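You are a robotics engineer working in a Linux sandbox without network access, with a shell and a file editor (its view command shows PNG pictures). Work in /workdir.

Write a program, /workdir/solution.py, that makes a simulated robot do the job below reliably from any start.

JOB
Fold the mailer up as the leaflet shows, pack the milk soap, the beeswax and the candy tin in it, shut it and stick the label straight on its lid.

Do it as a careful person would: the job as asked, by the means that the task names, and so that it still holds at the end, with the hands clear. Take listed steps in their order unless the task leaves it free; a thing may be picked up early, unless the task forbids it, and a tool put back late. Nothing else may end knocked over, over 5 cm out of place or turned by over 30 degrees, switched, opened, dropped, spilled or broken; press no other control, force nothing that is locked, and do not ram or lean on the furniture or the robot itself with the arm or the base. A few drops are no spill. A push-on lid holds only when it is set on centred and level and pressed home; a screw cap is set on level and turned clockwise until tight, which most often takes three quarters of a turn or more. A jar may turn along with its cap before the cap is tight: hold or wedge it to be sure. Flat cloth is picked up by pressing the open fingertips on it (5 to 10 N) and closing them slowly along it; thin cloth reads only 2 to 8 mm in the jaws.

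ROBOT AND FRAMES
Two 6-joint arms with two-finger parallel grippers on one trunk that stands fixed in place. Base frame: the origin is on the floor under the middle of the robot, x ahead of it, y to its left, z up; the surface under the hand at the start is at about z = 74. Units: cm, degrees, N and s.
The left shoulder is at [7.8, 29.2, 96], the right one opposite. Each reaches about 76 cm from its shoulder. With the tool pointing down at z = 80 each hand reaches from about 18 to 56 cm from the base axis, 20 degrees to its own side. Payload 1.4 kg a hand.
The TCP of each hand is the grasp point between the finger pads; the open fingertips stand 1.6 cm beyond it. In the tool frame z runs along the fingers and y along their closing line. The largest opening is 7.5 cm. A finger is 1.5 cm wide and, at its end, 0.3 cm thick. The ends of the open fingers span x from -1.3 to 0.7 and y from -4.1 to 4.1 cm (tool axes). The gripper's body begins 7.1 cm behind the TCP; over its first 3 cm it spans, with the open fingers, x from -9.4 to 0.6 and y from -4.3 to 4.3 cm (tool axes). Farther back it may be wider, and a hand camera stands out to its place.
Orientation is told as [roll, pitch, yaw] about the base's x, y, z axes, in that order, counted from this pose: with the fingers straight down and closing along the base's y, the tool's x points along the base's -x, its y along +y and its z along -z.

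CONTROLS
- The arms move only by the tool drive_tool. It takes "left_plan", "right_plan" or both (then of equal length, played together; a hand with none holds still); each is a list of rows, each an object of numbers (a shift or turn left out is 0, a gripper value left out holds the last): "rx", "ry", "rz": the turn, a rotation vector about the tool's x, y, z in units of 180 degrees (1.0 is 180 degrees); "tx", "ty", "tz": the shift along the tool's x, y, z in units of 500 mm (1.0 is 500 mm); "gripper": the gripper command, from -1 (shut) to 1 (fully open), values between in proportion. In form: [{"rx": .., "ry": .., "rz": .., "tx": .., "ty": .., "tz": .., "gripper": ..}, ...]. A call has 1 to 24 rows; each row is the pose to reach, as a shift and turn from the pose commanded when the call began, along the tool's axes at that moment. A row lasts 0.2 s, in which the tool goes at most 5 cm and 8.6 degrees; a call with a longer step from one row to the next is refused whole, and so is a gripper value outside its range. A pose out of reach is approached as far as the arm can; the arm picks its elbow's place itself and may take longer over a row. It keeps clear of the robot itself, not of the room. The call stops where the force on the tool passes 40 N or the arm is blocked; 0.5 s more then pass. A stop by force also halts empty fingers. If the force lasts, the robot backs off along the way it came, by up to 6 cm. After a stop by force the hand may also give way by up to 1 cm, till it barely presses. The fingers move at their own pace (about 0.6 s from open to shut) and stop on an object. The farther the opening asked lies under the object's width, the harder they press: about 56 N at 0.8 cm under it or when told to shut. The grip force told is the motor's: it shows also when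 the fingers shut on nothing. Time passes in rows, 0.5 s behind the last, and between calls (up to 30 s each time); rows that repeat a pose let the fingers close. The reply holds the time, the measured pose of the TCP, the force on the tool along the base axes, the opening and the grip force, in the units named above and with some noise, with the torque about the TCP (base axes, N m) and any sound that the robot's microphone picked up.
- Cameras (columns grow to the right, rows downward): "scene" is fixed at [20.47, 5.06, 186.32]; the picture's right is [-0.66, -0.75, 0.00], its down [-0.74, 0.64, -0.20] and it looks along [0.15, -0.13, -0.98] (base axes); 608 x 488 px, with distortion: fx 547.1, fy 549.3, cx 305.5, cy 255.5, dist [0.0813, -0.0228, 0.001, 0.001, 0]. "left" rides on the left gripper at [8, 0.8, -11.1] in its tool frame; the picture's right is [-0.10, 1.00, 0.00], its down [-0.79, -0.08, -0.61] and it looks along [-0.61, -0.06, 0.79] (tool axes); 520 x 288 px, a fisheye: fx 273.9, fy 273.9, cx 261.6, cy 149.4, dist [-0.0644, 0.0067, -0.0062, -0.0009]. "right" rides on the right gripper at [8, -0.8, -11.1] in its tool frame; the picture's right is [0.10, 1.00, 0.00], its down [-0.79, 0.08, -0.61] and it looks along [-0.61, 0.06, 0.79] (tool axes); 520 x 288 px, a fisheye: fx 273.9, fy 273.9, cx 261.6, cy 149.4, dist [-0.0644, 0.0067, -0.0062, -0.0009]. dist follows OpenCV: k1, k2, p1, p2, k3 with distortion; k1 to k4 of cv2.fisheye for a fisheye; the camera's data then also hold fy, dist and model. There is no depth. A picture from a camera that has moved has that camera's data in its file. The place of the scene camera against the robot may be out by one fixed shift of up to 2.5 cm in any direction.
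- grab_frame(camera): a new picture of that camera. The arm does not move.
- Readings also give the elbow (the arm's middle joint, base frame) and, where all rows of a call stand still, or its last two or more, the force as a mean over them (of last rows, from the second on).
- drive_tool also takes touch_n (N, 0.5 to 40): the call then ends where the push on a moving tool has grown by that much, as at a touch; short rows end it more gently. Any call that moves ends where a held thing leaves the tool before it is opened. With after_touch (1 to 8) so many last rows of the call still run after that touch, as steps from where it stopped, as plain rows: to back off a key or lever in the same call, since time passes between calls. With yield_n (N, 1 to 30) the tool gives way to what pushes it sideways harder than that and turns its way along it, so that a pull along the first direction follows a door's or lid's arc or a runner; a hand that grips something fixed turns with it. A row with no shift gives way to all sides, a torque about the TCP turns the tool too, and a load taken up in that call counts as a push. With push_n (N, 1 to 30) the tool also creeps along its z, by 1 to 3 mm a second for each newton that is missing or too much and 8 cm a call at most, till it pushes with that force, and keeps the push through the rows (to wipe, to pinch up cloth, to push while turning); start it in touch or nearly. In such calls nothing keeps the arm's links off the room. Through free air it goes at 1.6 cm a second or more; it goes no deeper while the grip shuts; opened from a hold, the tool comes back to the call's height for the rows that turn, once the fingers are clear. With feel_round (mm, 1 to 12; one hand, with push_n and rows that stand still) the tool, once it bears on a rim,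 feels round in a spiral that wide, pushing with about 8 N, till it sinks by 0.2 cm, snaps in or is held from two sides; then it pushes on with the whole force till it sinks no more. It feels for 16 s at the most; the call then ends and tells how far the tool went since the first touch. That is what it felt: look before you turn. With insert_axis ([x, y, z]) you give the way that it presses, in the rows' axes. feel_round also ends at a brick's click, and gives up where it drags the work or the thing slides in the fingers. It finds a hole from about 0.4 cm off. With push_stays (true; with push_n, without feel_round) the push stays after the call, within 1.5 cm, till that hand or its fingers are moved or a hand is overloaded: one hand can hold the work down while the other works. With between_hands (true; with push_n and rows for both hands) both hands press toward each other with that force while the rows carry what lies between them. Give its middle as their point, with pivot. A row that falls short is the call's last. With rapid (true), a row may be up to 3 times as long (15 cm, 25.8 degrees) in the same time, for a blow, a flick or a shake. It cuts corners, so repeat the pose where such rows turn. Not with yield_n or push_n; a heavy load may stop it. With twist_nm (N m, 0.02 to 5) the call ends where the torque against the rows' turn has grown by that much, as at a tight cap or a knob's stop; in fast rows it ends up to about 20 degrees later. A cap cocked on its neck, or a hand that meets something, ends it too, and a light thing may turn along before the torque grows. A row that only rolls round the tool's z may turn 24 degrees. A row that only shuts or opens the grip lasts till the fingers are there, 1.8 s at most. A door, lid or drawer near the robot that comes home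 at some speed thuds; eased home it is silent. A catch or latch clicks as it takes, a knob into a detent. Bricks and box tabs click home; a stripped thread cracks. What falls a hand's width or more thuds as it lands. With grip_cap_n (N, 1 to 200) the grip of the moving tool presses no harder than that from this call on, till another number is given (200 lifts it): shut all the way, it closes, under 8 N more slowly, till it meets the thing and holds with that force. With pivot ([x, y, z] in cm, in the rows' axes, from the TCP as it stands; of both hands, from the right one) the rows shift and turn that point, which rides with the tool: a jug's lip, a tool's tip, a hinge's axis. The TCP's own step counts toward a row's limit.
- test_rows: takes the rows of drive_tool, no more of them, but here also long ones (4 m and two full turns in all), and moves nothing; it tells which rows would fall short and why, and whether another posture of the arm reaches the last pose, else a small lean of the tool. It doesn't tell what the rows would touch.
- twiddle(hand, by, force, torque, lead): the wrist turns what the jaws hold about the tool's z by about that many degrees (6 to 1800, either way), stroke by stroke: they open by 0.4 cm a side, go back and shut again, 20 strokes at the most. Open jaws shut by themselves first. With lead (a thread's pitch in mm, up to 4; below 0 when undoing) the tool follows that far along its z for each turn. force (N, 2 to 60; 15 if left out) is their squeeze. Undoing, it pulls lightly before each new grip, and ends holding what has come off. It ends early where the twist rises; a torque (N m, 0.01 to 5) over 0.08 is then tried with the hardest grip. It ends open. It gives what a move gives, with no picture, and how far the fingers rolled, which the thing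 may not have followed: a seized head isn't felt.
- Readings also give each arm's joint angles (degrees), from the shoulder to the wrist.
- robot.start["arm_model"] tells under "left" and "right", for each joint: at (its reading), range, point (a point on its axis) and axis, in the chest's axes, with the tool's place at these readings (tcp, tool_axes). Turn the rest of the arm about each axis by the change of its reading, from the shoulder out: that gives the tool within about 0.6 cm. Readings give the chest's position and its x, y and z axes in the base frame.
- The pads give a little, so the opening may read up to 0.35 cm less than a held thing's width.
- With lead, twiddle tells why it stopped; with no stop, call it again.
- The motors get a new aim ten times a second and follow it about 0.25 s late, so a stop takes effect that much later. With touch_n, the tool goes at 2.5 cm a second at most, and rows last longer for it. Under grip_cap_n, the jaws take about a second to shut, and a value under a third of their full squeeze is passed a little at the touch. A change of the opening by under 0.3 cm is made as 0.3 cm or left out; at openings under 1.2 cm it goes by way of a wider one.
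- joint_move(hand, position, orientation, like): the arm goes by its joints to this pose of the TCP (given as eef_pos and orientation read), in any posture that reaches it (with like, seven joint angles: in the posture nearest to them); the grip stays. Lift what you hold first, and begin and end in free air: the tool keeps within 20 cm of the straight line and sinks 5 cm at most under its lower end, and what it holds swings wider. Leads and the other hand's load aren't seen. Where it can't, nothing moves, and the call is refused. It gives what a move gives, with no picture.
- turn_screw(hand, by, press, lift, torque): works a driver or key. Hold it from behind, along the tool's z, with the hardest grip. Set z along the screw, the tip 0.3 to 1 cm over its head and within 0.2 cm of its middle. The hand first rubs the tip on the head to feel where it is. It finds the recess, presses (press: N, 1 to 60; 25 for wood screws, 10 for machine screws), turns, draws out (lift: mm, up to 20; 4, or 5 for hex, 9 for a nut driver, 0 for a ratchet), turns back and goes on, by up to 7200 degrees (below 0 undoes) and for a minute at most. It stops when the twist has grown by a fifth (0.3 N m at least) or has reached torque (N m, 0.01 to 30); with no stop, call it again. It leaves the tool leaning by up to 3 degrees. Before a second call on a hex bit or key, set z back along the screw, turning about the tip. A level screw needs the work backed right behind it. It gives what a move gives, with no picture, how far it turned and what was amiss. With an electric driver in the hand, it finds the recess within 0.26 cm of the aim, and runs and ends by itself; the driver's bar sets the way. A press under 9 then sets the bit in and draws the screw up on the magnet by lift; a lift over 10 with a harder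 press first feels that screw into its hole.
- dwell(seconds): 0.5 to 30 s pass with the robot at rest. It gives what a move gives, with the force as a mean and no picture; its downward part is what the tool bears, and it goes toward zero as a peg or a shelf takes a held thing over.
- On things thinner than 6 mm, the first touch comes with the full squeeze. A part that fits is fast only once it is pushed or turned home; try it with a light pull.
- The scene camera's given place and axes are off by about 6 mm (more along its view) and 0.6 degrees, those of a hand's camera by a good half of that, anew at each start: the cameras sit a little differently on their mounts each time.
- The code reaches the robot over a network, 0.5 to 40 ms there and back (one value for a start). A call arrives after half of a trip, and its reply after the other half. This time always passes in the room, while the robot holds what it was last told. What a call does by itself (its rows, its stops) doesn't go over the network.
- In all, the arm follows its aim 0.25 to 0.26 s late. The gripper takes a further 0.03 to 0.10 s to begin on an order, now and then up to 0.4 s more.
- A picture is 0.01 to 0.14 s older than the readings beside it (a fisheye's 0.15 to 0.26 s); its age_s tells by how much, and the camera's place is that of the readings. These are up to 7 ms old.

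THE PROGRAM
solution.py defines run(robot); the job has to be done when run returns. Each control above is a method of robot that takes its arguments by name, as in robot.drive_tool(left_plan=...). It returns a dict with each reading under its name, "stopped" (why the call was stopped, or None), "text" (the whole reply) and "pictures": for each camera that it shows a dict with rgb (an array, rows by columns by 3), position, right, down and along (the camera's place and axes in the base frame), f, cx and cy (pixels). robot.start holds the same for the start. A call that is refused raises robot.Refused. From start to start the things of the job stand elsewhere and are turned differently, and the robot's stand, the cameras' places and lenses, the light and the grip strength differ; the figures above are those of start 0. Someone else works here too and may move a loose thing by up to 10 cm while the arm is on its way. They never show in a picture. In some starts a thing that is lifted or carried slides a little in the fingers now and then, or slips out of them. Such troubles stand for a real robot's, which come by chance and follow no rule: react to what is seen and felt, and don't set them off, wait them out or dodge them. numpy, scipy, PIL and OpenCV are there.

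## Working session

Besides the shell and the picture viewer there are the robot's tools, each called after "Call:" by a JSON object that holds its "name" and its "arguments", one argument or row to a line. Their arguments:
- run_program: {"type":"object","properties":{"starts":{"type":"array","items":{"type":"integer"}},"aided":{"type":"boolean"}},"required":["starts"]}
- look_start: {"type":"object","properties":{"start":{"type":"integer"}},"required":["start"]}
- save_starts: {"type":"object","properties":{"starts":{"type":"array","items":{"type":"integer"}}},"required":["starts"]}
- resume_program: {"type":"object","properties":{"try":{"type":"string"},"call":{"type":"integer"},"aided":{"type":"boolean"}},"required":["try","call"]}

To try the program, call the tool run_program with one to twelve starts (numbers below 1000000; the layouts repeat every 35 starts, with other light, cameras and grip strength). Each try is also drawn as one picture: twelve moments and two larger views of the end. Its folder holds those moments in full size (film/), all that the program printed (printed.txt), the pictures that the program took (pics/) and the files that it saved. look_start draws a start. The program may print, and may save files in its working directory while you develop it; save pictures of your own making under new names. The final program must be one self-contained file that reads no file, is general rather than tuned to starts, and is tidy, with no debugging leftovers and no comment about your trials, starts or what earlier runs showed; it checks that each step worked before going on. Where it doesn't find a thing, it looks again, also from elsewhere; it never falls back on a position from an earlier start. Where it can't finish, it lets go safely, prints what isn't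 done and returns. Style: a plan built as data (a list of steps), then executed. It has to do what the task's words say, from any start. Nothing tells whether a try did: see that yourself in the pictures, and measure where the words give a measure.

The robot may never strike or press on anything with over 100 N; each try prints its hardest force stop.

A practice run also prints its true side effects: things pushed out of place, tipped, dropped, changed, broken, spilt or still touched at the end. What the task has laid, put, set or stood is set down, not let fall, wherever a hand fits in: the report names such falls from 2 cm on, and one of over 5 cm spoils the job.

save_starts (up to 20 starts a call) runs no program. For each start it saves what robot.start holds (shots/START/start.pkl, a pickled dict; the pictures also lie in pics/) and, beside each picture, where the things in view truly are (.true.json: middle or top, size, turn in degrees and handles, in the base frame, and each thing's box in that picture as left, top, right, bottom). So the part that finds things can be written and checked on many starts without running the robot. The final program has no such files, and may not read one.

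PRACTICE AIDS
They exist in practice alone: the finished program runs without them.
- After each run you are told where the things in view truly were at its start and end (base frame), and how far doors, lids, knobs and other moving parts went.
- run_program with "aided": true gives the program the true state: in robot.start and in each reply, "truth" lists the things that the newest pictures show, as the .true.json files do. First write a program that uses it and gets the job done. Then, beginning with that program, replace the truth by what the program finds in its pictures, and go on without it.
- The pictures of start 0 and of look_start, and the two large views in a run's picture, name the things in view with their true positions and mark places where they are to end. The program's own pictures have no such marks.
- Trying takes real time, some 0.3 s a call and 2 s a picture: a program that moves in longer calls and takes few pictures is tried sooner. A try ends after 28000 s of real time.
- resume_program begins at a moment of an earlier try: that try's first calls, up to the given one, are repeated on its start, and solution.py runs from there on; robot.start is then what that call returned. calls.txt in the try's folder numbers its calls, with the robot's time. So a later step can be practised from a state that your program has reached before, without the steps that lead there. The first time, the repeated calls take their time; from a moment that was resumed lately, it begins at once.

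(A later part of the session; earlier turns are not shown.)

```bash
cd /workdir; cat src/80_job.py
```

```text
# ---------------------------------------------------------------- the job

RESTING, STOWED = 45, 85   # how far an arm swings out: clear of the mailer, or of the whole table
BOX_LEANS = (30, 26, 34, 22, 38)
ANY_LEAN = range(0, 51, 5)
NUDGE = np.array([1.2, 1.2, 5])   # a site that changes by more than this has moved


class Job:
    """What is known of the room, and the actions of the plan. Each action checks its result and
    raises Trouble if it is wanting; called again, it goes on from the state that it finds."""

    def __init__(self, robot):
        self.room = Room()
        self.rig = Rig(robot, self.room.arms)
        self.sights = {hand: [] for hand in HANDS}
        self.holder, self.held_at, self.carried, self.label_hold = None, None, None, None
        self.packed, self.clicked, self.failed_grips = [], [], Counter()
        self.overview, self.loose, self.tries = None, (), 0
        self.upset = self.closing = False

    def angle(self, crease):
        return self.room.angles.get(crease, 0)

    # ------------------------------------------------------------ moving

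    def travel(self, hand, goal):
        start = self.rig.aimed[hand]
        if norm(goal.point - start.point) + norm(turn_between(goal.axes, start.axes)) > 0.5:
            others = self.rig.hulls(OTHER[hand])
            self.rig.follow({hand: find_way(self.room, hand, start, goal, others, self.tries)})

    def park(self, hand, swing=RESTING):
        self.travel(hand, self.room.arms[hand].parked(swing, self.rig.aimed[hand].width))

    def rest(self):
        for hand in HANDS:
            if not (self.holder and self.holder.hand == hand):
                self.park(hand)
                if hand in self.rig.unsure:
                    self.rig.synchronise(hand)

    def play(self, script, site):
        """Play a script that is written in the frame of a site (None: of the room)."""
        for entry in script:
            match entry:
                case Move():
                    self.rig.move(entry, site)
                case Travel(hand, None):
                    self.park(hand)
                case Travel(hand, goal):
                    self.travel(hand, goal if site is None else placed_goal(site, goal))
                case Scoop():
                    self.scoop(entry, site)
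                case Seat(moves) if 'click' not in self.rig.heard:
                    self.play(moves, site)
                case Wait(seconds):
                    self.rig.call('dwell', seconds=seconds)
                case Folded(angles):
                    self.room.place_mailer(self.room.site, {**self.room.angles, **angles})
                case Glance():
                    self.glance()
                case Holding(hand, least, most) if not least <= self.rig.opening(hand) <= most:
                    raise Trouble(f'the {hand} hand is {self.rig.opening(hand)} cm open')

    def scoop(self, entry, site):
        """A finger that has lost the edge is held back by it instead of sliding underneath."""
        for _ in range(5):
            self.play(entry.moves, site)
            lag = self.rig.aimed[entry.hand].point - self.rig.contact(entry.hand)
            if lag @ frame(site)[0] @ entry.ahead < 1.1:
                return
            self.rig.move(entry.undo, site)
        raise Trouble('the finger does not get under the card')

    def hold(self, holder):
        """Change to this hold on the mailer, or to none."""
        if self.holder is not holder:
            if self.holder:
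                self.play(self.holder.leave, self.held_at)
                self.holder = None
            self.rest()
            if holder:
                self.play(holder.take, self.room.site)
                self.holder, self.held_at = holder, self.room.site

    def back_off(self):
        """After trouble: put down what is carried, open the fingers, draw back and park."""
        self.holder, self.upset = None, self.room.site is not None
        for action, hand in product((self.unload, self.draw_back, self.park, self.rig.synchronise), HANDS):
            try:
                action(hand)
            except Trouble as trouble:
                print(f'Backing off the {hand} hand: {trouble}')

    def unload(self, hand):
        if hand == 'left' and self.carried in ITEMS:
            holding, self.carried = held(ITEMS[self.carried]), None
            self.rig.call('dwell', seconds=1)
            if self.rig.opening(hand) > holding.least:
                goal = pushing(self.rig.aimed[hand], ZERO)
                lowered = shifted(goal, UP * (TABLE + 0.9 - goal.point[2]))
                self.rig.move(move(hand, lowered, step=0.8, touch_n=20))

    def draw_back(self, hand):
        goal = pushing(self.rig.aimed[hand], ZERO)
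        if goal.point[2] < TABLE + 22 and not (hand == 'right' and self.carried == 'label'):
            opened = goal._replace(width=min(self.rig.opening(hand) + 1.2, 7.5))
            self.rig.move(move(hand, goal, opened, hold=2))
            self.rig.move(move(hand, shifted(opened, UP - 6 * goal.axes[:, 2]), step=1.5))

    # ------------------------------------------------------------ looking

    def picture(self, camera):
        data, pose, _ = self.rig.frame(camera)
        picture = Picture(data, *pose)
        picture.keep_to_table(self.room)
        return picture

    def look(self, *pictures):
        """Find the mailer and its loose creases anew; if it is not where it was, search for it."""
        room, pictures = self.room, pictures or [self.picture('scene')]
        found = locate_mailer(pictures, room.site, room.angles, self.loose)
        if found[2] > 0.08:
            site = search_mailer(pictures[0], room.site, room.angles)
            found = min(found, locate_mailer(pictures, site, room.angles, self.loose),
                        key=lambda state: state[2])
        if found[2] > 0.25:
            raise Trouble('the mailer does not look as it should')
        room.place_mailer(*found[:2])

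    def glance(self):
        """Someone may have moved the mailer while the arm was on its way."""
        picture = self.picture('scene')
        site, _, doubt = locate_mailer([picture], self.room.site, self.room.angles)
        if max(norm((site - self.room.site) / NUDGE), doubt / 0.25) > 1 + self.tries / 2:
            raise Trouble('the mailer has moved')
        return picture

    def sighted(self, picture, name, around=None):
        """A thing's site in a picture, sought on all the table or only around a place."""
        room, steepness = self.room, unit(picture.position - GRID)[..., 2]
        x, y = GRID[..., 0] - room.near, GRID[..., 1]
        where = (x > 0) & (x < 50) & (y > room.right) & (y < room.left) & (room.off_leaflet(GRID) > 1)
        if around is None:
            where &= steepness > 0.45
        else:
            where &= (steepness > 0.25) & (norm(GRID[..., :2] - around[:2]) < 16)
        if name == 'label':
            return find_label(picture, where)
        return find_item(picture, name, where & (norm(GRID[..., :2] - room.site[:2]) > 9))

    def find(self, name, picture):
        """A thing's site from the scene camera's picture, or else from a hand's camera."""
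        room, hand = self.room, 'right' if name == 'label' else 'left'
        aims = [room.items[name]] if name in room.items else []
        aims += [(room.near + x, SIGN[hand] * y) for x, y in product((12, 34, 23), (46, 28, 10))]
        site = self.sighted(picture, name)
        for aim in aims:
            if site is None:
                self.travel(hand, overlook(room, hand, [*aim[:2], TABLE]))
                site = self.sighted(self.picture(hand), name)
        if site is None:
            raise Trouble(f'the {name} is nowhere to be seen')
        return site

    def take_stock(self):
        """Find the mailer and the items anew, on the table or in the box."""
        if 'lid' in self.loose:
            self.look_at_lid()
        else:
            self.park('left', STOWED + 20 * (self.tries % 2))
            picture = self.picture('scene')
            self.look(picture)
            if len(self.clicked) == 2 and not self.closing:
                self.packed = [name for name in ITEMS if shows_in_box(picture, name, self.room.site)]
            self.room.items = {name: self.find(name, picture)
                               for name in ITEMS if name not in self.packed}
        self.upset = False

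    def survey(self):
        room, rig = self.room, self.rig
        for hand in HANDS:
            rig.synchronise(hand)
        for hand in sorted(HANDS, key=lambda hand: -SIGN[hand] * rig.aimed[hand].point[1]):
            self.park(hand, STOWED + (0, 20, -20)[self.tries % 3])
        data = rig.frame('scene')[0]
        picture = Picture(data, *camera_pose(data))
        find_table(picture, room)
        picture.keep_to_table(room)
        site, rig.scene_pose, agreeing = seat_scene_camera(picture, find_blank(picture)[0])
        if agreeing < 80:
            raise Trouble('the blank is not to be seen')
        room.place_mailer(site, FLAT)
        picture = self.overview = Picture(data, *rig.scene_pose)
        find_table(picture, room)
        find_leaflet(picture, room, site)
        room.label = self.find('label', picture)
        room.items = {name: self.find(name, picture) for name in ITEMS}

    def calibrate(self, views):
        """Learn how each arm's readings are off from its camera's views of the flat blank."""
        for hand, arm in self.room.arms.items():
            site, sights, fresh = self.room.site, self.sights[hand], []
            for goal in choose_views(self.room, hand, at_site(site, 5 * X[None])[0],
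                                     views + min(self.tries, 3), [sight.q for sight in sights]):
                self.travel(hand, goal)
                fresh.append(sight_of_blank(*self.rig.frame(hand), self.room))
            self.park(hand)
            self.look()
            if norm((self.room.site - site) / [0.5, 0.5, 1.5]) > 1:
                raise Trouble('the blank has moved')
            sights += filter(None, fresh)
            if len(sights) < 3 or calibrate(arm, sights) < 0.7 * len(sights):
                sights.clear()
                raise Trouble(f'the views of the {hand} hand do not agree')
            self.rig.adopt(hand, self.rig.sent[hand])

    # ------------------------------------------------------------ folding

    def grips(self):
        """The grips, by name, in which the mailer can be moved as it now is; and their approaches."""
        if self.room.angles:
            return {hand: partial(by_front_wall, hand) for hand in HANDS}, [(2.6,)]
        return {(k, spin): partial(in_notches, self.room.arms, notches, spin)
                for k, notches in enumerate(NOTCH_PAIRS) for spin in (60, -30)}, NOTCH_APPROACH

    def bring(self, facing, scripts):
        """Take the mailer to where the hands can play these scripts, and clear the items away."""
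        room, rows = self.room, [row for script in scripts for row in moments(script)]
        if self.angle('lid') > 20:
            return
        self.loose = ('back',) if room.angles else ()
        for attempt in range(7):
            slack = min(room.slack(rows, room.site).min(), room.mailer_slack(room.site[None])[0])
            if slack >= 0.4:
                return self.clear_way(rows, [room.site], [])
            grips, approaches = self.grips()
            names, grips = zip(*grips.items())
            routes = Routes(room, grips, approaches, [self.failed_grips[name] for name in names])
            target, best = choose_site(room, rows, facing, routes)
            if best < -1.2 - 0.3 * self.tries:
                raise Trouble('there is no room for the next folds')
            if slack >= min(best - 0.5, 0.3 - 0.1 * attempt):
                return self.clear_way(rows, [room.site], [])
            legs = routes.legs(target)
            self.clear_way(rows, np.concatenate([sites for _, sites in legs]),
                           [pair for k, sites in legs for pair in grips[k](sites).items()])
            k, sites = legs[0]
            self.shift(names[k], grips[k], sites)
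        raise Trouble('the mailer does not get to its place')

    def shift(self, name, grip, sites):
        """Take the mailer through the sites in one grip, and see where it has got to."""
        room = self.room
        self.failed_grips[name] += 1
        if room.angles:
            self.hold(WALL_HOLD[name])
            self.play(carry(name, sites), None)
            self.held_at = sites[-1]
        else:
            self.rest()
            self.play(slide_blank(grip, sites), None)
        self.failed_grips[name] -= 1
        room.place_mailer(sites[-1], room.angles)
        self.rest()
        self.look()
        if self.holder and norm((room.site - self.held_at) / NUDGE) > 1:
            self.hold(None)

    def fold(self, holder, script, least):
        """Play a script under a hold, unless its creases already stand at their `least` angles.
        Of each pair of these the first is demanded at the first try, the second later on."""
        def wanting(which):
            return [name for name, angles in least.items() if self.angle(name) < angles[which]]

        if not wanting(0):
            return
        if self.tries and holder and holder is not BASE_HOLD:
            self.bring(0, [holder.take + holder.bear + script])
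        self.hold(holder)
        if holder and not self.rig.aimed[holder.hand].force.any():
            self.play(holder.bear, self.held_at)
        self.loose = tuple(dict.fromkeys(['back', *least]))
        self.play(script, self.room.site)
        self.rest()
        self.look()
        for name in wanting(min(self.tries, 1)):
            raise Trouble(f'the {name} stands at only {self.angle(name):.0f} degrees')

    def crease(self, holder, write, wall, least):
        self.fold(holder, write(self.angle(wall)), {wall: least})

    def roll(self, holder, hand):
        script = roll_side_wall(hand, curled=hand + ' top' in self.room.angles)
        self.fold(holder, script, {hand + ' outer': (80, 78)})

    def click(self, hand):
        """Press a rolled wall till its tabs are heard to click home."""
        if hand in self.clicked:
            return
        self.hold(None)
        self.look()
        self.play((reseat_tabs(hand) if self.tries else []) + click_side_wall(hand), self.room.site)
        self.rest()
        self.loose = ('back', hand + ' outer')
        self.look()
        if self.angle(hand + ' outer') < 78:
            self.rig.heard = ''
        if 'click' not in self.rig.heard:
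            raise Trouble(f'the {hand} wall did not click')
        self.room.place_mailer(self.room.site, {**self.room.angles, **side_folded(hand)})
        self.clicked.append(hand)
        self.rig.heard = ''

    # ------------------------------------------------------------ the items

    def clear_way(self, rows, sites, tracks):
        """Move the items that lie where the mailer or the hands will pass, or behind the mailer."""
        room = self.room
        tracks = tracks + [(hand, placed_goal(sites[-1], stack([row[hand] for row in rows if hand in row])))
                           for hand in HANDS]
        card = at_site(sites, surface_points(room.angles, 3.0)).reshape(-1, 3)
        behind = GRID[::4, ::4][GRID[::4, ::4, 1] < sites[-1][1] + 14]
        busy = KDTree(np.r_[trodden(room, tracks), card[card[:, 2] < TABLE + 3], behind][:, :2])

        def helps(name):
            now = busy.query(room.items[name][:2])[0]
            return (now < ITEMS[name].length / 2 + 1.5
                    and now + 2 < busy.query(choose_parking(room, name, 30, busy, self.overview)[:2])[0])

        for _ in range(len(room.items) + 2):
            names = list(filter(helps, room.items))
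            if names:
                self.hold(None)
                self.relocate(min(names, key=lambda name: not choose_grip(room, name, ANY_LEAN)), busy)

    def take(self, name, site, lean):
        """Pick up an item, checking its place from just above it."""
        item = ITEMS[name]
        self.play([Travel('left', item_grip(item, lean, 8))], site)
        seen = self.sighted(self.picture('left'), name, site)
        if seen is None and self.tries % 3 < 2:
            raise Trouble(f'the {name} is not where it was')
        change = ZERO if seen is None else site_change(site, seen) * [1, 1, item.length != item.width]
        if norm(change / [3, 3, 25]) > 1:
            self.room.items[name] = seen
            raise Trouble(f'the {name} has moved')
        self.carried = name
        del self.room.items[name]
        self.play(pick_up(item, lean, min(15 + 5 * self.tries, 30)), site + change)

    def relocate(self, name, busy):
        """Put an item where it is out of the way and easy to take; a far one is drawn nearer."""
        room = self.room
        grip = choose_grip(room, name, ANY_LEAN)
        if grip:
            parking = choose_parking(room, name, grip[1], busy, self.overview)
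            self.take(name, *grip)
            self.play(set_down(ITEMS[name], grip[1]), parking)
            self.carried, room.items[name] = None, parking
        else:
            site, script = choose_rake(room, name)
            self.play(script, site)
        self.take_stock()

    def pack(self, name):
        room = self.room
        if name in self.packed:
            return
        self.hold(None)
        self.rest()
        for _ in range(3):
            grip = choose_grip(room, name, BOX_LEANS)
            if grip:
                break
            self.relocate(name, room.surroundings())
        else:
            raise Trouble(f'the {name} is out of reach')
        self.take(name, *grip)
        self.play(put_in(ITEMS[name], grip[1]), room.site)
        self.carried = None
        self.take_stock()
        if name not in self.packed:
            raise Trouble(f'the {name} is not in the box')

    # ------------------------------------------------------------ the lid

    def look_at_lid(self):
        """From above alone, the angles of the lid and of its flap cannot be told apart."""
        self.rest()
        self.travel('right', overlook(self.room, 'right', frame(self.room.site)[1] + 7 * UP, 90, 55, 36))
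        side_view = self.picture('right')
        self.park('right')
        self.look(self.picture('scene'), side_view)

    def wings_inside(self):
        return self.angle('lid') > 25 and min(self.angle(hand + ' wing') for hand in HANDS) > 76

    def flap_inside(self):
        x, _, z = on_panel('tuck', self.room.angles, *PANELS['tuck'].outline[0])
        return x > -WALL_X - 1 and z < LID_TOP - 1

    def closing_script(self):
        """The script that shuts the lid from the state that it is in."""
        lid, tuck = self.room.angles.get('lid', -4), np.clip(self.angle('tuck'), 0, 90)
        if not self.wings_inside():
            twisted = {hand: min(self.angle(hand + ' wing'), 56 if lid < 25 else 92) for hand in HANDS}
            return fold_wings(lid, tuck, twisted) + fold_tuck(tuck) + lower_flap() + press_lid()
        if not self.flap_inside():
            return reach_flap(min(lid, 44), tuck) + fold_tuck(tuck) + lower_flap() + press_lid()
        return [Travel('right', shifted(on_lid(60), 2 * UP)), Glance(), *press_lid()]

    def shut(self):
        self.hold(None)
        self.closing, self.loose = True, ('lid', 'tuck', 'left wing', 'right wing')
        if self.angle('lid') > 47 and not (self.wings_inside() and self.flap_inside()):
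            self.play(raise_lid(self.room.angles), self.room.site)
            self.look_at_lid()
        self.play(self.closing_script(), self.room.site)
        self.look_at_lid()
        if not (self.wings_inside() and self.flap_inside()):
            raise Trouble('the wings and the flap are not all inside the box')
        if self.angle('lid') < 80:
            raise Trouble(f'the lid stands at only {self.angle("lid"):.0f} degrees')
        self.loose = ()
        self.room.place_mailer(self.room.site, SHUT_BOX)
        self.look()

    # ------------------------------------------------------------ the label

    def labelled(self):
        """With both hands away: how the label lies on the lid, or None."""
        self.rest()
        picture = self.picture('scene')
        self.look(picture)
        return fit_label(picture, self.room.site, np.eye(3), LID_TOP * UP)

    def fetch_label(self):
        room = self.room
        if self.carried or self.label_hold and self.labelled() is not None:
            return
        self.park('right', STOWED)
        room.label = self.find('label', self.picture('scene'))
        hold, pitch, pull = choose_peeling(room, self.failed_grips)
        self.failed_grips[hold, pitch] += 1
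        approach, *peeling = peel_label(hold, pitch, pull)
        self.play([approach], room.label)
        seen = self.sighted(self.picture('right'), 'label')
        if seen is not None and norm(site_change(room.label, seen) / [3, 3, 20]) > 1 and not self.tries:
            raise Trouble('the label has moved')
        self.play(peeling, room.label)
        self.carried, self.label_hold = 'label', hold

    def lay_label(self):
        """Hold the label over the lid, see how it sits in the fingers and lay it to suit."""
        room = self.room
        if not self.carried:
            return
        pitch = choose_laying(room, self.label_hold)[0]
        approach, *laying = lay_label(self.label_hold, pitch)
        self.play([approach], room.site)
        change = fit_label(self.glance(), room.site, *label_over_lid(pitch, 3)[1:])
        self.carried = None
        if change is None:
            raise Trouble('the label is not in the fingers')
        site = room.site - change[2] * UP
        self.play(laying, site - frame(site)[0] @ (change * [1, 1, 0]))
        if self.labelled() is None:
            self.carried = 'label'
            raise Trouble('the label has not stayed on the lid')

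    def press_label(self):
        self.play(press_label(), self.room.site)
        change = self.labelled()
        if change is None:
            raise Trouble('the label is not on the lid')
        print(f'The label lies {norm(change[:2]):.1f} cm off the middle of the lid, '
              f'turned by {abs(change[2]):.0f} degrees.')


# ---------------------------------------------------------------- the plan

# `action` is a method of Job; after a failure the plan goes on from so many steps `back`.
Step = namedtuple('Step', 'name action arguments back', defaults=((), 0))
TRIES = 8

BASE_HOLD = base_hold()
WALL_HOLD = {hand: wall_hold(hand) for hand in HANDS}
END_WALLS = [lift_front_wall(), BASE_HOLD.bear + lift_back_wall() + fold_back_wall(),
             fold_front_wall(), WALL_HOLD['left'].take]
CLOSING = [fold_wings(-4, 0, dict.fromkeys(HANDS, 0)) + fold_tuck(0) + lower_flap() + press_lid(),
           lay_label(LabelHold(0, -1), 30) + press_label()]


def side_steps(hand, back_wall_free):
    """The steps for one side. The back wall gives way until the first side holds it."""
    holder = WALL_HOLD[OTHER[hand]]
    ears, back, lift, roll = scripts = [write(hand) for write in (
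        fold_ears, right_back_wall, lift_side_wall, roll_side_wall)]

    def upright(least):
        step = Step('stand the back wall upright', Job.fold, (holder, back, {'back': least}))
        return [step] if back_wall_free else []

    before, after = upright((78, 72)), upright((84, 78))
    return [
        Step(f'place the mailer for its {hand} side', Job.bring,
             (0, [sum(scripts, holder.take + holder.bear), click_side_wall(hand)])),
        *before,
        Step(f'fold the {hand} ears in', Job.fold,
             (holder, ears, {hand + ' front ear': (45, -90), hand + ' back ear': (62, 50)}),
             len(before)),
        *after,
        Step(f'lift the {hand} wall', Job.fold, (holder, lift, {hand + ' outer': (25, 20)})),
        Step(f'roll the {hand} wall over the ears', Job.roll, (holder, hand), 1 + len(after)),
        Step(f'click the {hand} wall home', Job.click, (hand,), 1)]


PLAN = [
    Step('find the blank, the items and the label', Job.survey),
    Step('calibrate the arms', Job.calibrate, (4,)),
    Step('turn the blank across the table', Job.bring, (90, END_WALLS)),
    Step('calibrate the arms again', Job.calibrate, (5,)),
    Step('lift the front wall', Job.fold, (None, lift_front_wall(), {'front': (12, 10)})),
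    Step('lift the back wall', Job.fold, (BASE_HOLD, lift_back_wall(), {'back': (30, 25)})),
    Step('fold the back wall up', Job.crease, (BASE_HOLD, fold_back_wall, 'back', (75, 70))),
    Step('fold the front wall up', Job.crease, (None, fold_front_wall, 'front', (72, 65))),
    *side_steps('right', back_wall_free=True),
    *side_steps('left', back_wall_free=False),
    Step('place the box for packing', Job.bring, (0, CLOSING)),
    *[Step(f'pack the {name}', Job.pack, (name,)) for name in ITEMS],
    Step('place the box for closing', Job.bring, (0, CLOSING)),
    Step('shut the lid with its wings and its flap inside', Job.shut, back=1),
    Step('peel the label off', Job.fetch_label),
    Step('lay the label on the lid', Job.lay_label, back=1),
    Step('press the label down', Job.press_label)]


def run(robot):
    job, failures, index = Job(robot), Counter(), 0
    while index < len(PLAN) and failures[index] < TRIES:
        step, job.tries = PLAN[index], failures[index]
        try:
            if job.upset:
                job.take_stock()
            step.action(job, *step.arguments)
            index += 1
        except Trouble as trouble:
            print(f'Trouble in "{step.name}": {trouble}')
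            failures[index] += 1
            job.back_off()
            if failures[index] < TRIES:
                index -= step.back
    if index < len(PLAN):
        print('Not done:', '; '.join(step.name for step in PLAN[index:]))
    else:
        print('The mailer is folded, packed, shut and labelled.')
```

```bash
cd /workdir; cat src/40_scripts.py | head -330
```

```text
# ---------------------------------------------------------------- scripts

# The entries of a script:
Move = namedtuple('Move', 'goals step turn hold options')   # straight through the hands' goals
Travel = namedtuple('Travel', 'hand goal')                  # by a free path; no goal: to rest
Scoop = namedtuple('Scoop', 'hand ahead moves undo')        # repeated till the edge is caught
Seat = namedtuple('Seat', 'moves')                          # left out once a click has been heard
Wait = namedtuple('Wait', 'seconds')
Folded = namedtuple('Folded', 'angles')                     # where the creases should now stand
Glance = namedtuple('Glance', '')                           # the mailer must not have moved
Holding = namedtuple('Holding', 'hand least most')          # the opening must lie in this range

# One hand's hold on the mailer while the other works: the scripts to take it, to bear down on
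# it and to leave it.
Hold = namedtuple('Hold', 'hand take bear leave')


def both(goals, step=4.0, turn=6.5, hold=0, **options):
    return Move(goals, step, turn, hold, options)


def move(hand, *goals, **how):
    return both({hand: list(goals)}, **how)


def shifted(goal, shift):
    return goal._replace(point=goal.point + shift)


def pushing(goal, force):
    return goal._replace(force=np.array(force, float))


def placed_goal(site, goal):
    """A goal given in the frame of a site, in the room's frame."""
    axes, origin = frame(site)
    return goal._replace(point=apply(axes, goal.point) + origin, axes=axes @ goal.axes,
                         force=apply(axes, goal.force))


def pointing(point, along, camera_side, width=0.0, force=ZERO):
    z = unit(along)
    x = unit(camera_side - dot(camera_side, z)[..., None] * z)
    axes = np.stack([x, np.cross(z, x), z], -1)
    return Goal(np.array(point, float), axes, width, np.array(force, float), ZERO)


def leaning(point, toward, tilt, width=0.0, force=ZERO):
    """Fingers down and tilted so that they point toward a bearing, the camera trailing."""
    c, s = cos_sin(np.asarray(tilt, float)[..., None])
    return pointing(point, s * heading(toward) - c * UP, -heading(toward), width, force)


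def stance(origin, ahead, near):
    """Goals for a hand that works along `ahead` (u), with its camera on the `near` side (v).
    `tilt` lays the hand back against u and `lean` toward v; `finger` picks the leading (1) or
    trailing (-1) pad as the contact and `corner` a point along its end."""
    origin, basis = np.array([*origin, 0.0]), np.c_[ahead, near, UP]
    handedness = round(np.linalg.det(basis))
    upright = np.array([[0, 1, 0], [1, 0, 0], [0, 0, -1.0]])

    def goal(u, v, z, tilt=0, lean=0, yaw=0, spin=0, width=0.0, force=ZERO, finger=0, corner=0):
        axes = rot(yaw * UP) @ rot(-tilt * Y) @ rot(-lean * X) @ rot(spin * UP) @ upright
        return Goal(origin + basis @ [u, v, z], basis @ axes * [1, handedness, 1], width,
                    basis @ force, np.array([corner, finger * width / 2 * handedness, 0]))
    return goal


def side_stance(hand, y=WALL_Y):
    return stance((0, SIGN[hand] * y), -SIGN[hand] * Y, -X)


def press(hand, goal, force, height):
    """Come down on a point from a height and bear on it."""
    return [move(hand, shifted(goal, UP * height), shifted(goal, UP)),
            move(hand, goal, pushing(goal, force), step=0.4)]


def bearing_down(hand, goal):
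    """Build up a goal's force so slowly that the robot does not take the arm for blocked."""
    shares = np.linspace(1, 0, int(norm(goal.force) / 1.5) + 1)[::-1]
    return move(hand, *[pushing(goal, share * goal.force) for share in shares])


def scoop(hand, at, length, v):
    """Get a finger under a flat panel whose edge lies at u = -length: its pad lifts the edge by
    friction, and the hand then rolls back about a corner of the pad till the edge slides up it."""
    def pad(u, z, force=ZERO, pose=(7, 0, 10)):
        return at(u - length, v - 0.7, z, *pose, width=3.8, force=force, finger=-1, corner=-0.7)

    down, push = (0, 0, -4), (5, 0, 0.3)
    moves = [move(hand, pad(-1.2, 3), pad(-1.2, 1.2)),
             move(hand, pad(-1.2, 0), pad(-1.2, 0, down), pad(0.1, 0, down), pad(0.1, 0, (5, 0, -4)),
                  pad(0.1, 0, push), pad(0.2, 1.3, push), step=0.4),
             move(hand, pad(0.2, 1.3, push, (15, 20, 10)), pad(0.2, 1.3, push, (38, 23, -2)), turn=5),
             move(hand, at(1.5 - length, v, 1.2, 48, 10, width=3.8, finger=-1), step=0.6)]
    undo = move(hand, pad(-1.5, 1.5, pose=(40, 10, 0)), pad(-2, 3))
    return [Travel(hand, pad(-1.2, 4)), Scoop(hand, pad(1, 0).point - pad(0, 0).point, moves, undo)]


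def arc(at, v, radius, tilts, **pose):
    """Goals behind a wall that is hinged at u = 0 and stands at some angle."""
    def goal(angle, push=0.0):
        c, s = cos_sin(angle)
        return at(-radius * c - 0.45 * s, v, radius * s - 0.45 * c + CARD / 2,
                  np.interp(angle, *tilts), force=(push * s, 0, push * c), **pose)
    return goal


def swing(hand, behind, start, end, push):
    angles = np.linspace(start, end, 9)[1:]
    return move(hand, behind(start), *[behind(a, push) for a in angles], step=1.2, hold=2)


def glide(hand, behind, start, end):
    return move(hand, *[behind(a) for a in np.linspace(start, end, 6)], step=2)


def crease(hand, behind, start, standing):
    """Fold a wall far over and hold it there, so that it springs back to about upright."""
    meeting = max(start, standing - 8)
    return [glide(hand, behind, start, meeting), swing(hand, behind, meeting, 131, 5.5),
            move(hand, behind(140, 10.5), behind(148, 13), step=1.2, hold=2), Wait(6),
            glide(hand, behind, 148, 75)]


# Notches in the left half of the flat blank's outline that take a fingertip: x, y and the way out.
FRONT_NOTCH, BACK_NOTCH, THUMB_NOTCH = (-6.3, 14.8, 135), (6.3, 14.8, 45), (-11.7, 0, 180)
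WING_NOTCH, TUCK_NOTCH = (12.5, 10.8, 75), (23.4, 8.3, 50)
NOTCH_PAIRS = [(np.multiply(a, [1, side, side]), np.multiply(b, [1, -side, -side]))
               for a, b in ((BACK_NOTCH, FRONT_NOTCH), (WING_NOTCH, FRONT_NOTCH),
                            (TUCK_NOTCH, FRONT_NOTCH), (BACK_NOTCH, THUMB_NOTCH),
                            (WING_NOTCH, THUMB_NOTCH), (TUCK_NOTCH, THUMB_NOTCH),
                            (FRONT_NOTCH, BACK_NOTCH), (FRONT_NOTCH, WING_NOTCH),
                            (WING_NOTCH, WING_NOTCH)) for side in (1, -1)]
NOTCH_APPROACH = [(2, 5, 0, 0), (2, 1.2, 0, 0)]
TRAILING_REACH = 44.5   # beyond this a fingertip leads its wrist, and digs in if it slides outward


def in_notches(arms, notches, spin, site, out=0.0, z=0.0, squeeze=2.5, down=3.0):
    """In the room's frame: the left and the right fingertip in two notches of the blank."""
    points = at_site(site, np.array([(x, y, z) + out * heading(way) for x, y, way in notches]))
    points, goals = np.moveaxis(points, -2, 0), {}
    for hand, point, opposite in zip(HANDS, points, points[::-1]):
        away = point - arms[hand].shoulder
        tilt = np.clip(2.25 * (norm(away[..., :2]) - TRAILING_REACH), 0, 44) - 7
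        goal = leaning(point + 0.011 * (abs(tilt[..., None]) - 12) * UP, bearing(away), tilt, 0.0,
                       squeeze * unit(opposite - point) - down * UP)
        goals[hand] = goal._replace(axes=goal.axes @ rot(SIGN[hand] * spin * UP))
    return goals


def slide_blank(grip, sites):
    """Take the flat blank through the sites between two fingertips that slide on the table."""
    def through(*poses, **how):
        goals = [grip(*pose) for pose in poses]
        return both({hand: [goal[hand] for goal in goals] for hand in HANDS}, **how)

    first, last = sites[0], sites[-1]
    sliding = through(*[(site,) for site in sites[1:]], step=1.5, hold=1)
    for hand, goals in sliding.goals.items():
        ways = unit(np.diff([goal.point for goal in [grip(first)[hand], *goals]], axis=0))
        goals[:] = [pushing(goal, goal.force + 2.3 * way) for goal, way in zip(goals, ways)]
    high, low = NOTCH_APPROACH
    return [*[Travel(*pair) for pair in grip(first, *high).items()], Glance(), through((first, *low)),
            through((first, 2, 0, 0, 0), (first, 2, 0, 0, 3), (first, 0, 0, 4, 3), step=0.5), sliding,
            through((last, 0, 0, 0, 3), (last, 0.6, 0, 0, 0), (last, 1.1, 2, 0, 0), step=1),
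            through((last, 1.1, 6, 0, 0))]


# For the front and back walls the mailer lies across the robot, its lid to the left.
AT_FRONT, AT_BACK = stance((-WALL_X, 0), X, Y), stance((WALL_X, 0), -X, Y)
FROM_FRONT, FROM_BACK = stance((0, 0), X, Y), stance((0, 0), -X, Y)


def lift_front_wall():
    far = FROM_BACK(-10, 3, CARD, 30, spin=90, width=7.5)
    near = FROM_BACK(-1, 3, CARD, 35, spin=90, width=7.5)
    behind = arc(AT_FRONT, 3, 4.9, ([0, 60], [48, 42]), width=3.8, finger=-1)
    return [Travel('left', shifted(far, 4 * UP)), Glance(), *press('left', far, (-2, 0, -16), 4),
            *scoop('right', AT_FRONT, 6.45, 3),
            move('left', far, shifted(far, 2 * UP), step=1), *press('left', near, (-2, 0, -22), 2),
            swing('right', behind, 15, 58, 5), glide('right', behind, 58, 20),
            move('right', *[AT_FRONT(u, 3, z, 48, width=3.8, finger=-1)
                            for u, z in ((-9, 2), (-10, 6))]),
            move('left', near, shifted(near, 5 * UP)), Folded({'front': 25})]


def base_hold():
    goal = FROM_FRONT(-2.5, 0, CARD, 54)
    out = [FROM_FRONT(u, 0, z, 54) for u, z in ((-2.5, 1), (-6, 6), (-14, 7))]
    return Hold('right', [Travel('right', shifted(goal, 6 * UP)), Glance()],
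                press('right', goal, (1, 0, -22), 6), [move('right', goal, *out, step=2.5)])


def lift_back_wall():
    """Raise the back wall by the far end of the lid till a finger fits behind it."""
    def under_tuck(angle, push=0.0):
        sag = min(1, angle / 20)
        x, _, z = on_panel('tuck', {'back': angle, 'lid': 14 * sag, 'tuck': 4 * sag}, 26.3, 0, -0.4)
        c, s = cos_sin(angle + 16)
        return AT_BACK(WALL_X - x, 0, z, np.interp(angle, [0, 100], [48, 30]), 22, width=4.5,
                       finger=-1, force=(push * s, 0, push * c))

    return [*scoop('left', AT_BACK, 23.35, 0),
            move('left', *[under_tuck(a, 1.3) for a in np.linspace(5, 110, 12)], step=2.5, hold=2),
            move('left', *[under_tuck(a) for a in np.linspace(95, 48, 4)],
                 AT_BACK(-20, 0, 21, 40, 25, width=4.5, finger=-1), AT_BACK(-22, 0, 12, 55, 25)),
            Folded({'back': 50})]


def fold_back_wall(standing=50):
    behind = arc(AT_BACK, 0, 5.3, ([40, 90, 135, 160], [62, 50, 25, 15]), lean=15)
    return [Travel('left', AT_BACK(-15, 0, 7, 62, 20)), move('left', AT_BACK(-12, 0, 6, 62, 15)),
            *crease('left', behind, 32, standing),
            move('left', AT_BACK(-9, 0, 6, 45, 15), AT_BACK(-16, 0, 12, 35, 15)),
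            Folded({'back': 83})]


def fold_front_wall(standing=25):
    """The finger pushes beside the thumb notch, and in line with the one that holds the base."""
    inside = FROM_BACK(-2, 1.5, CARD, 3, 18)
    behind = arc(AT_FRONT, 2, 5.1, ([30, 130], [55, 54]))
    return [Travel('left', FROM_BACK(3, 2, 9, 3, 22)), Glance(),
            move('left', FROM_BACK(3, 1.5, 3, 3, 18)), *press('left', inside, (-2, 0, -20), 2),
            Travel('right', AT_FRONT(-9, 2, 4, 55)), move('right', AT_FRONT(-8, 2, 1, 55)),
            *crease('right', behind, 12, standing), move('right', AT_FRONT(-10, 2, 9, 45)),
            Folded({'front': 85}),
            move('left', inside, shifted(inside, 2 * UP), FROM_BACK(1, 2, 10, 3, 22))]


# From here on the mailer faces the robot, and one hand holds it by the front wall.
def wall_grip(hand, z=3.8, width=0.0):
    return stance((-WALL_X, 0), X, SIGN[hand] * Y)(0, 4, z, 0, 28, width=width)


def wall_hold(hand):
    grip = wall_grip(hand)
    take = [Travel(hand, wall_grip(hand, 10, 4)), Glance(), move(hand, wall_grip(hand, width=4)),
            move(hand, grip, hold=3, grip_cap_n=200), Holding(hand, 0.08, 0.8), Folded({'front': 90})]
    leave = [move(hand, grip), move(hand, wall_grip(hand, width=3), hold=2),
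             move(hand, wall_grip(hand, 10, 3))]
    return Hold(hand, take, [move(hand, grip, pushing(grip, -18 * UP), step=0.5)], leave)


def by_front_wall(hand, sites, out=0.0):
    return {hand: placed_goal(sites, wall_grip(hand, 3.8 + 2 * out, out))}


def carry(hand, sites):
    """In the room's frame: lift the front wall a little and take the mailer through the sites."""
    first, last = (placed_goal(site, wall_grip(hand)) for site in (sites[0], sites[-1]))
    lifted = [placed_goal(site, wall_grip(hand, 4.6)) for site in sites]
    return [move(hand, first, *lifted, last, step=1.5, turn=5), Holding(hand, 0.08, 0.8)]


def fold_ears(hand):
    """The back ear is pushed low and near its crease, because its wall gives way; for the front
    ear the hand leans away from the lid's wing."""
    at, script = side_stance(hand, EAR_Y), []
    for k, name, near, z, poses in ((-1, 'back', 3.4, 2.5, ([56, 55, 45], [12, 30, 40], [0, -15, -22])),
                                    (1, 'front', 4.1, 3.0, ([50, 55, 54], [0, 17, 10], [0, -12, -5]))):
        def behind(angle, push=0.0, radius=None):
            (c, s), radius = cos_sin(angle), radius or np.interp(angle, [-45, 30], [4.2, near])
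            normal = np.array([s, -k * c, 0])
            point = np.array([-radius * c, k * (5.75 - radius * s), z]) - 0.6 * normal
            return at(*point, *[np.interp(angle, [0, 90, 155], p) for p in poses],
                      force=push * normal)

        script += [Travel(hand, at(-11, k * 11, 4, 48, 10 - 12 * k)), move(hand, behind(-62)),
                   move(hand, *[behind(a, 10.2 / near) for a in np.linspace(-45, 155, 12)],
                        step=1.5, hold=12),
                   move(hand, behind(120), behind(75), behind(65, radius=7), step=2.5),
                   Folded({f'{hand} {name} ear': 85})]
    return script


def right_back_wall(hand):
    """Folding the ears knocks the back wall outward; push it upright again by the lid's wing."""
    def behind(x, lean, u=-2.2, push=0.0):
        return side_stance(hand, EAR_Y)(u, -x, 11.5, 56, lean, force=(0, push, 0))

    return [Travel(hand, behind(14, 25, -7.5)), move(hand, behind(14, 25)),
            move(hand, behind(9, 10), behind(4.6, -2, push=2.4), step=1.5, hold=4),
            move(hand, behind(9, 10), behind(9, 10, -8)), Folded({'back': 87})]


def lift_side_wall(hand):
    at = side_stance(hand)
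    behind = arc(at, 1, 10.5, ([0, 100], [48, 30]), lean=22, width=4.5, finger=-1)
    return [*scoop(hand, at, 13.47, 0.4), swing(hand, behind, 8, 100, 1.8),
            glide(hand, behind, 100, 35),
            move(hand, at(-13, 1, 8, 45, 22, width=4.5, finger=-1),
                 at(-17, 1, 7, 58, 22, width=3)), Folded({hand + ' outer': 45})]


def astride(hand, z, width=0.0, push=0.0, v=1.0):
    return side_stance(hand)(0.35, v, z, 0, 26, width=width, force=-push * UP)


def seat_tabs(hand):
    """Stroke down the doubled wall with a light pinch till its tabs enter their slots."""
    strokes = [Seat([move(hand, astride(hand, 1.3, 2), astride(hand, 3.6, 2), step=1.5, hold=1),
                     move(hand, astride(hand, 3.6), hold=6, grip_cap_n=squeeze),
                     move(hand, astride(hand, 3.2, push=push - 2), astride(hand, 1.5, push=push),
                          step=0.4, hold=2)])
               for squeeze, push in ((9, 11), (9, 12), (13, 16), (9, 12), (18, 20))]
    return [*strokes, move(hand, astride(hand, 1.5), astride(hand, 1.5, 3), hold=2),
            move(hand, astride(hand, 10, 3, v=4), grip_cap_n=200)]


def roll_side_wall(hand, curled=False):
    """The leading finger rolls the inner wall over while the trailing one backs the outer wall.
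    A wall that has sprung back `curled` is pushed upright by the trailing finger instead."""
    at = side_stance(hand)
    behind = arc(at, 1, 10.5, ([0, 100], [58, 58]), lean=22, width=3, finger=1)
    script = [Travel(hand, at(-15, 1, 7, 58, 22, width=3)),
              move(hand, at(-12, 1, 5, 58, 22, width=3, finger=1)),
              swing(hand, behind, 32, 90, 1.8)]
    stages = [(25, 58, 7.4), (45, 54, 7.4), (70, 46, 7.4), (90, 38, 7.4), (115, 28, 6.2),
              (135, 18, 4.8), (155, 8, 3.2)]
    if curled:
        outside, upright = (at(u, 1, z, 50, 24, width=7.4, finger=-1, force=(push, 0, 0))
                            for u, z, push in ((-10, 3, 0), (-0.7, 3.8, 4)))
        script = [Folded({hand + ' top': 60, hand + ' inner': 45}), Travel(hand, outside),
                  move(hand, upright, step=1.2, hold=2)]
        stages = stages[3:]
    for angle, tilt, width in stages:
        c, s = cos_sin(angle)
        push = 3 * min(1, (180 - angle) / 60)
```

```bash
cd /workdir; cat src/40_scripts.py | tail -n +331
```

```text
        goal = at(0.3 + 4.6 * s - 0.2 * c, 1, 6.6 + 4.6 * c, tilt, 26, width=width, finger=1,
                  force=(push * c, 0, -push * s))
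        script += [move(hand, goal, step=1.2, hold=2), Folded(side_folded(hand))]
    return [*script, move(hand, astride(hand, 1.2, 4), step=0.8),
            move(hand, astride(hand, 1.2), hold=4), *seat_tabs(hand)]


def reseat_tabs(hand):
    return [Travel(hand, astride(hand, 10, 4, v=4)), move(hand, astride(hand, 2.4, 4), step=1.5),
            *seat_tabs(hand)]


def click_side_wall(hand):
    top = side_stance(hand)(0.35, 0.5, 6.9, 0, 8, spin=90)
    return [Travel(hand, shifted(top, 3 * UP)), Glance(), *press(hand, top, -14 * UP, 3),
            move(hand, pushing(top, -24 * UP), hold=3), move(hand, top, shifted(top, 3 * UP))]


def item_grip(item, lean, back=0.0):
    """In an item's frame: the open fingers on either side of it, or drawn back from there."""
    goal = leaning(0.8 * UP, 0, lean, item.width + 2.4)
    return shifted(goal, -back * goal.axes[:, 2])


def held(item):
    return Holding('left', item.width - 0.7, item.width + 0.5)


def pick_up(item, lean, squeeze):
    shut = item_grip(item, lean)._replace(width=0.0)
    return [move('left', item_grip(item, lean, 2.5)), move('left', item_grip(item, lean), step=0.8),
            move('left', shut, hold=6, grip_cap_n=squeeze), held(item),
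            move('left', shifted(shut, 3 * UP), step=0.8), held(item)]


def set_down(item, lean):
    shut = item_grip(item, lean)._replace(width=0.0)
    return [Travel('left', shifted(shut, 3 * UP)), held(item), move('left', shut, step=0.7, hold=1),
            move('left', item_grip(item, lean), hold=3), move('left', item_grip(item, lean, 6))]


def rake(item, tilt, camera_side):
    """Reach over a far item, with x pointing away from the shoulder, and draw it nearer."""
    at = stance((0, 0), X, camera_side * Y)
    beyond = item.length / 2 + item.height * np.tan(np.radians(tilt)) + 0.5
    return [Travel('left', at(beyond - 2, 0, 5, tilt)),
            *press('left', at(beyond, 0, 0, tilt), -2 * UP, 3),
            move('left', at(beyond - 15, 0, 0, tilt, force=-2 * UP), step=1.5),
            move('left', at(beyond - 13, 0, 1, tilt), at(beyond - 13, 0, 6, tilt))]


def put_in(item, lean):
    hand, (y, nudged) = 'left', item.place

    def at(y, z, width=0.0, x=0.8):
        return leaning([x, y, z], 0, lean, width)

    script = [Travel(hand, at(15, 4.5, x=-3)), Glance(), held(item),
              move(hand, at(14.5, 9.6, x=-2), at(y, 9.6, x=-1), at(y, 8), step=3), held(item),
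              move(hand, at(y, 3), step=1.5), held(item),
              move(hand, at(y, 1.05), step=0.6, hold=2),
              move(hand, at(y, 1, item.width + 0.7), hold=3),
              move(hand, at(y, 3.3, item.width + 0.7), step=1.2)]
    end = at(y, 9.5, item.width + 0.7, -1)
    if nudged != y:
        side, half = np.sign(y), item.width / 2
        beside, touching = y - side * (half + 1.5), nudged - side * (half + 0.35)
        end = at(beside, 9.5, x=-1)
        script += [move(hand, at(y, 3.4), at(beside, 3.4), hold=1),
                   move(hand, at(beside, 1.1), at(touching, 1.1), at(beside, 1.3), step=0.7)]
    return script + [move(hand, end)]


WING_SLANT = {'left': 37, 'right': 33}   # unlike, so that the wrists pass above one another


def wing_grip(hand, wing, lid, width=0.0, out=0.0, reach=3.9):
    axes, shift = fold_panels({'back': 89, 'lid': lid + 1, hand + ' wing': wing})[hand + ' wing']
    c, s = cos_sin(WING_SLANT[hand])
    along = np.array([-c, -SIGN[hand] * s, 0])
    point = np.array([LID_HINGE + 6.3, SIGN[hand] * (WING_Y + reach), 0]) - out * along
    return pointing(axes @ point + shift, axes @ along, axes @ [-s, SIGN[hand] * c, 0], width)


def across_lid(lean, tilt=25):
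    """The axes of the right hand with its fingers down and closing along the mailer's x."""
    return rot(-lean * Y) @ rot(tilt * X) @ np.array([[0, -1, 0], [-1, 0, 0], [0, 0, -1.0]])


def straddle(lid, tuck, radius, push=0.0, lean=10, tilt=25, widest=6.0):
    """The right hand astride the lid's front crease, its nearer pad on the tuck flap."""
    angles, width = {'back': 90, 'lid': lid, 'tuck': tuck}, widest
    point = on_panel('tuck', angles, TUCK_HINGE + radius, 0, -CARD / 2)
    if tuck > 52:
        c, s = cos_sin(lid)
        depth = (on_panel('lid', angles, 20, 0, -CARD / 2) - point) @ [c, 0, s]
        width = float(np.clip(depth / cos_sin(lid - lean)[0], 0, 7.5))
    c, s = cos_sin(lid + tuck)
    return Goal(point, across_lid(lean, tilt), width, -push * np.array([c, 0, s]), Y * width / 2)


def over_flap(lid, tuck, height, y=-2):
    """The right hand just above the tuck flap, where it keeps the lid from springing back."""
    goal = straddle(lid, tuck, 4.5, tilt=45, widest=min(2 + tuck / 10, 6))
    return shifted(goal, [0, y, height])


def on_lid(lid, push=0.0, width=7.4, lean=0):
    """The right hand's farther pad on the lid."""
    point = on_panel('lid', {'back': 90, 'lid': lid}, LID_HINGE + 6.9, 0, -CARD / 2)
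    return Goal(point, across_lid(lean), width, -push * UP, -Y * width / 2)


def lid_stop(x, y, z, push=0.0, toward=35, pitch=27):
    """The left fingertip on the left wall, where it bars the wing and holds the box down."""
    c, s = cos_sin(pitch)
    return pointing([x, y, z], c * heading(-toward) - s * UP, heading(-90 - toward), 0.0,
                    -push * UP)


STOP_APPROACH = lid_stop(-6, 12.5, 9.5, toward=40)


def fold_wings(lid, tuck, twisted):
    """Pinch both wings, twist them in and lower the lid by them till they are inside the walls.
    The lid would spring back, so the right hand goes above it before the left one lets go."""
    def approach(hand):
        share = np.clip(twisted[hand] / 40, 0, 1)
        return Travel(hand, wing_grip(hand, twisted[hand], lid, 3.5, 4.5 * share, 9.5 - 5.6 * share))

    def wings(*poses, width=0.0, **how):
        return both({hand: [wing_grip(hand, max(wing, twisted[hand]), max(low, min(lid, 8)), width)
                            for wing, low in poses] for hand in HANDS}, **how)

    def let_go(hand):
        return [move(hand, wing_grip(hand, 92, 42, 1.4), hold=2),
                move(hand, wing_grip(hand, 92, 42, 1.4, 4.5), step=1.5)]

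    pinched = [Holding(hand, 0.08, 0.8) for hand in HANDS]
    return [*map(approach, HANDS), Glance(), wings((0, lid), width=3.5, step=1.2),
            wings((0, lid), hold=3, grip_cap_n=200), *pinched,
            wings((15, -4), (30, -4), (45, -2), turn=5, hold=1),
            wings((60, 1), (75, 5), (88, 10), (95, 16), turn=5, hold=1),
            Folded({'lid': 5, 'left wing': 52, 'right wing': 52}), *pinched,
            wings((95, 24), (95, 30), turn=5, hold=1), wings((94, 36), (92, 42), turn=5, hold=1),
            Folded({'lid': 38, 'left wing': 89, 'right wing': 89}), *let_go('right'),
            move('right', shifted(wing_grip('right', 92, 42, 1.4, 4.5), -8 * Y),
                 over_flap(42, tuck, 3, -12), over_flap(42, tuck, 3)),
            move('right', over_flap(42, tuck, 0.75), step=1),
            *let_go('left'), move('left', STOP_APPROACH)]


def reach_flap(lid, tuck):
    """Bring the hands to where folding the wings leaves them."""
    return [Travel('right', over_flap(lid, tuck, 3)), Glance(), Travel('left', STOP_APPROACH),
            move('right', over_flap(lid, tuck, 0.75), over_flap(42, tuck, 0.75), step=1)]


def fold_tuck(tuck):
    """The left fingertip bars the lid's way while the right hand folds the flap over."""
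    stages, radii, pushes = np.array([(8, 5.1, 3.5), (22, 5.1, 5.5), (36, 5.1, 6), (50, 5, 6.5),
                                      (65, 4.9, 6.5), (80, 4.7, 6), (95, 4.5, 5), (112, 4.2, 4)]).T

    def folding(lid, tuck, push=None):
        return straddle(lid, tuck, np.interp(tuck, stages, radii),
                        np.interp(tuck, stages, pushes) if push is None else push,
                        np.interp(tuck, [80, 124], [10, 20]), np.interp(tuck, [0, 60], [40, 25]))

    return [move('left', lid_stop(-5.6, 9, 8.2), lid_stop(-4.3, 7.2, 7.5), lid_stop(-3.5, 6.9, 6.4),
                 lid_stop(-3.5, 6.9, 6.4, 9), step=0.6),
            move('right', folding(42, tuck, 1), folding(46, tuck + 8, 3.5), step=0.7, hold=1),
            *[move('right', folding(47, stage), step=0.7, hold=1)
              for stage in stages if stage > tuck + 12],
            Folded({'tuck': 70})]


def lower_flap():
    """With flap and lid between the fingers, lower the flap into the box."""
    def lowering(lid, tuck, push=3.5):
        goal = straddle(lid, tuck, 4, lean=max(20, lid + tuck / 2 - 92))
        return pushing(shifted(goal, 0.25 * X), -push * UP)

    return [move('right', lowering(47, 122, 2), hold=1),
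            move('left', lid_stop(-3.6, 6.9, 6.4), lid_stop(-4.6, 7.6, 7.3),
                 lid_stop(-5.4, 9.8, 8.2), lid_stop(-4, 16, 10, 0, 30, 35), step=1),
            Travel('left', None),
            *[move('right', lowering(*stage), step=0.6, hold=1)
              for stage in ((50, 122), (55, 122), (60, 120), (64, 118), (68, 118))],
            *[move('right', on_lid(lid, 5.5, width, lean), step=0.6, hold=2)
              for lid, width, lean in ((72, 4.4, 22), (76, 4.6, 12), (80, 6, 4))]]


def press_lid():
    return [*[move('right', on_lid(*stage), step=0.6, hold=2)
              for stage in ((86, 6), (90, 6), (90, 14))],
            move('right', on_lid(90), shifted(on_lid(90), 4 * UP)), Folded(SHUT_BOX)]


def raise_lid(angles):
    """Hook the right hand under the side of a flap that has stayed outside, and lift the lid."""
    lid, (c, s) = angles['lid'], cos_sin(angles['lid'] + angles['tuck'] - 5)
    along = rot(82 * UP) @ rot(18 * Y) @ X

    def hook(lid, gap, out=0.0, push=0.0):
        point = on_panel('tuck', {**angles, 'lid': lid}, TUCK_HINGE + 4.4, -6, gap) - out * along
        goal = pointing(point, along, np.cross([c, 0, s], along), 4.5, push * UP)
        return goal._replace(offset=-2.25 * Y)

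    on_wall = lid_stop(-4.6, 9.1, 6.9)
    return [Travel('left', shifted(on_wall, 2 * (UP + Y))), Glance(),
            *press('left', on_wall, -8 * UP, 1.5),
            Travel('right', hook(lid, 1.2, 6)), move('right', hook(lid, 1.2), step=1),
            move('right', *[hook(a, 0.3, push=1.5) for a in np.linspace(lid, 43, 5)], step=0.8, hold=3),
            move('right', hook(45, 1.2), hook(45, 1.2, 6), step=1.2), Folded({'lid': 40}),
            move('left', on_wall, shifted(on_wall, 2 * (UP + Y)))]


# How the right hand holds the label: turned by `yaw` in the label's plane, its camera to one `side`.
LabelHold = namedtuple('LabelHold', 'yaw side')
PINCH_DEPTH, LABEL_SAG = 1.5, 7


def label_grip(hold, point, pitch, width=0.0):
    """The lower pad under a point near the free end of a label that slopes down along x."""
    slope, s = rot(pitch * Y), cos_sin(hold.yaw)[1]
    goal = pointing(point + slope @ [-0.6 * abs(s), -1.6 * s, 0], slope @ heading(hold.yaw),
                    slope @ heading(hold.yaw + 90 * hold.side), width)
    return goal._replace(offset=-hold.side * width / 2 * Y)


def peel_label(hold, pitch, pull):
    """In the frame of the label on its feeder: bend its overhanging end up with the lower pad
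    till it lies in line with the fingers, pinch it and draw it off."""
    def grip(bent, width=0.0, below=0.0, back=0.0):
        edge = np.array([-1.5, 0, FEEDER_SIZE[2] + 0.2]) - 3 * rot(bent * Y) @ X
        goal = label_grip(hold, edge + rot(pitch * Y) @ [PINCH_DEPTH, 0, -below], pitch, width)
        return shifted(goal, -back * goal.axes[:, 2])

    off = ((0, 1), (0.5, 1.8), (0.5 + 0.3 * pull, 2.8), (0.5 + pull, 4.5), (0.5 + pull, 8))
    return [Travel('right', grip(0, 4, -1, 6)),
            move('right', grip(0, 4, 1.1, 3.5), grip(0, 4, 1.1), step=1, hold=1),
            move('right', grip(0, 4), grip(pitch / 2, 2.8), grip(pitch, 1.4), step=0.5, hold=2),
            move('right', grip(pitch), hold=4, grip_cap_n=200),
            move('right', *[shifted(grip(pitch), z * UP - x * X) for x, z in off], step=1)]


def dab(x, y, z=0.0, width=0.0):
    return leaning([x, y, LID_TOP + z], -90, 36, width)


def label_over_lid(pitch, height):
    """Where the label is pinched, and its axes and middle, when its far end is this high."""
    axes, half = rot((pitch + LABEL_SAG) * Y), LABEL_SIZE[0] / 2
    middle = np.array([half - 0.3, 0, LID_TOP + height]) - half * axes[:, 0]
    return middle - (half - PINCH_DEPTH) * axes[:, 0], axes, middle


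def lay_label(hold, pitch):
    """Set the label's far end on the lid, lay it down, hold it there and slide the fingers off."""
    def over(height):
        return label_grip(hold, label_over_lid(pitch, height)[0], pitch)

    laid, opened = (label_grip(hold, np.array([-2.9, 0, LID_TOP + 1]), pitch, width)
                    for width in (0.0, 1.3))
    return [Travel('right', over(3)), move('right', over(0), over(-1.1), laid, step=0.7, hold=1),
            Travel('left', dab(3, 0, 3)), *press('left', dab(3, 0), -6 * UP, 3),
            move('right', opened, hold=3), move('right', shifted(opened, -4.5 * X), step=0.6),
            move('right', shifted(opened, 4 * UP - 6 * X)), Travel('right', None),
            move('left', dab(3, 0), dab(3, 0, 2))]


def press_label():
    script = [Travel('left', dab(2, 0, 2.5, 3.4))]
    for x, y in product((2, -2), (-2.2, 0, 2.2)):
        on, over = dab(x, y, 0, 3.4), dab(x, y, 1.3, 3.4)
        script.append(move('left', over, on, pushing(on, -10 * UP), on, over, step=0.8))
    return script + [move('left', dab(-2, 2.2, 4, 3.4))]
```

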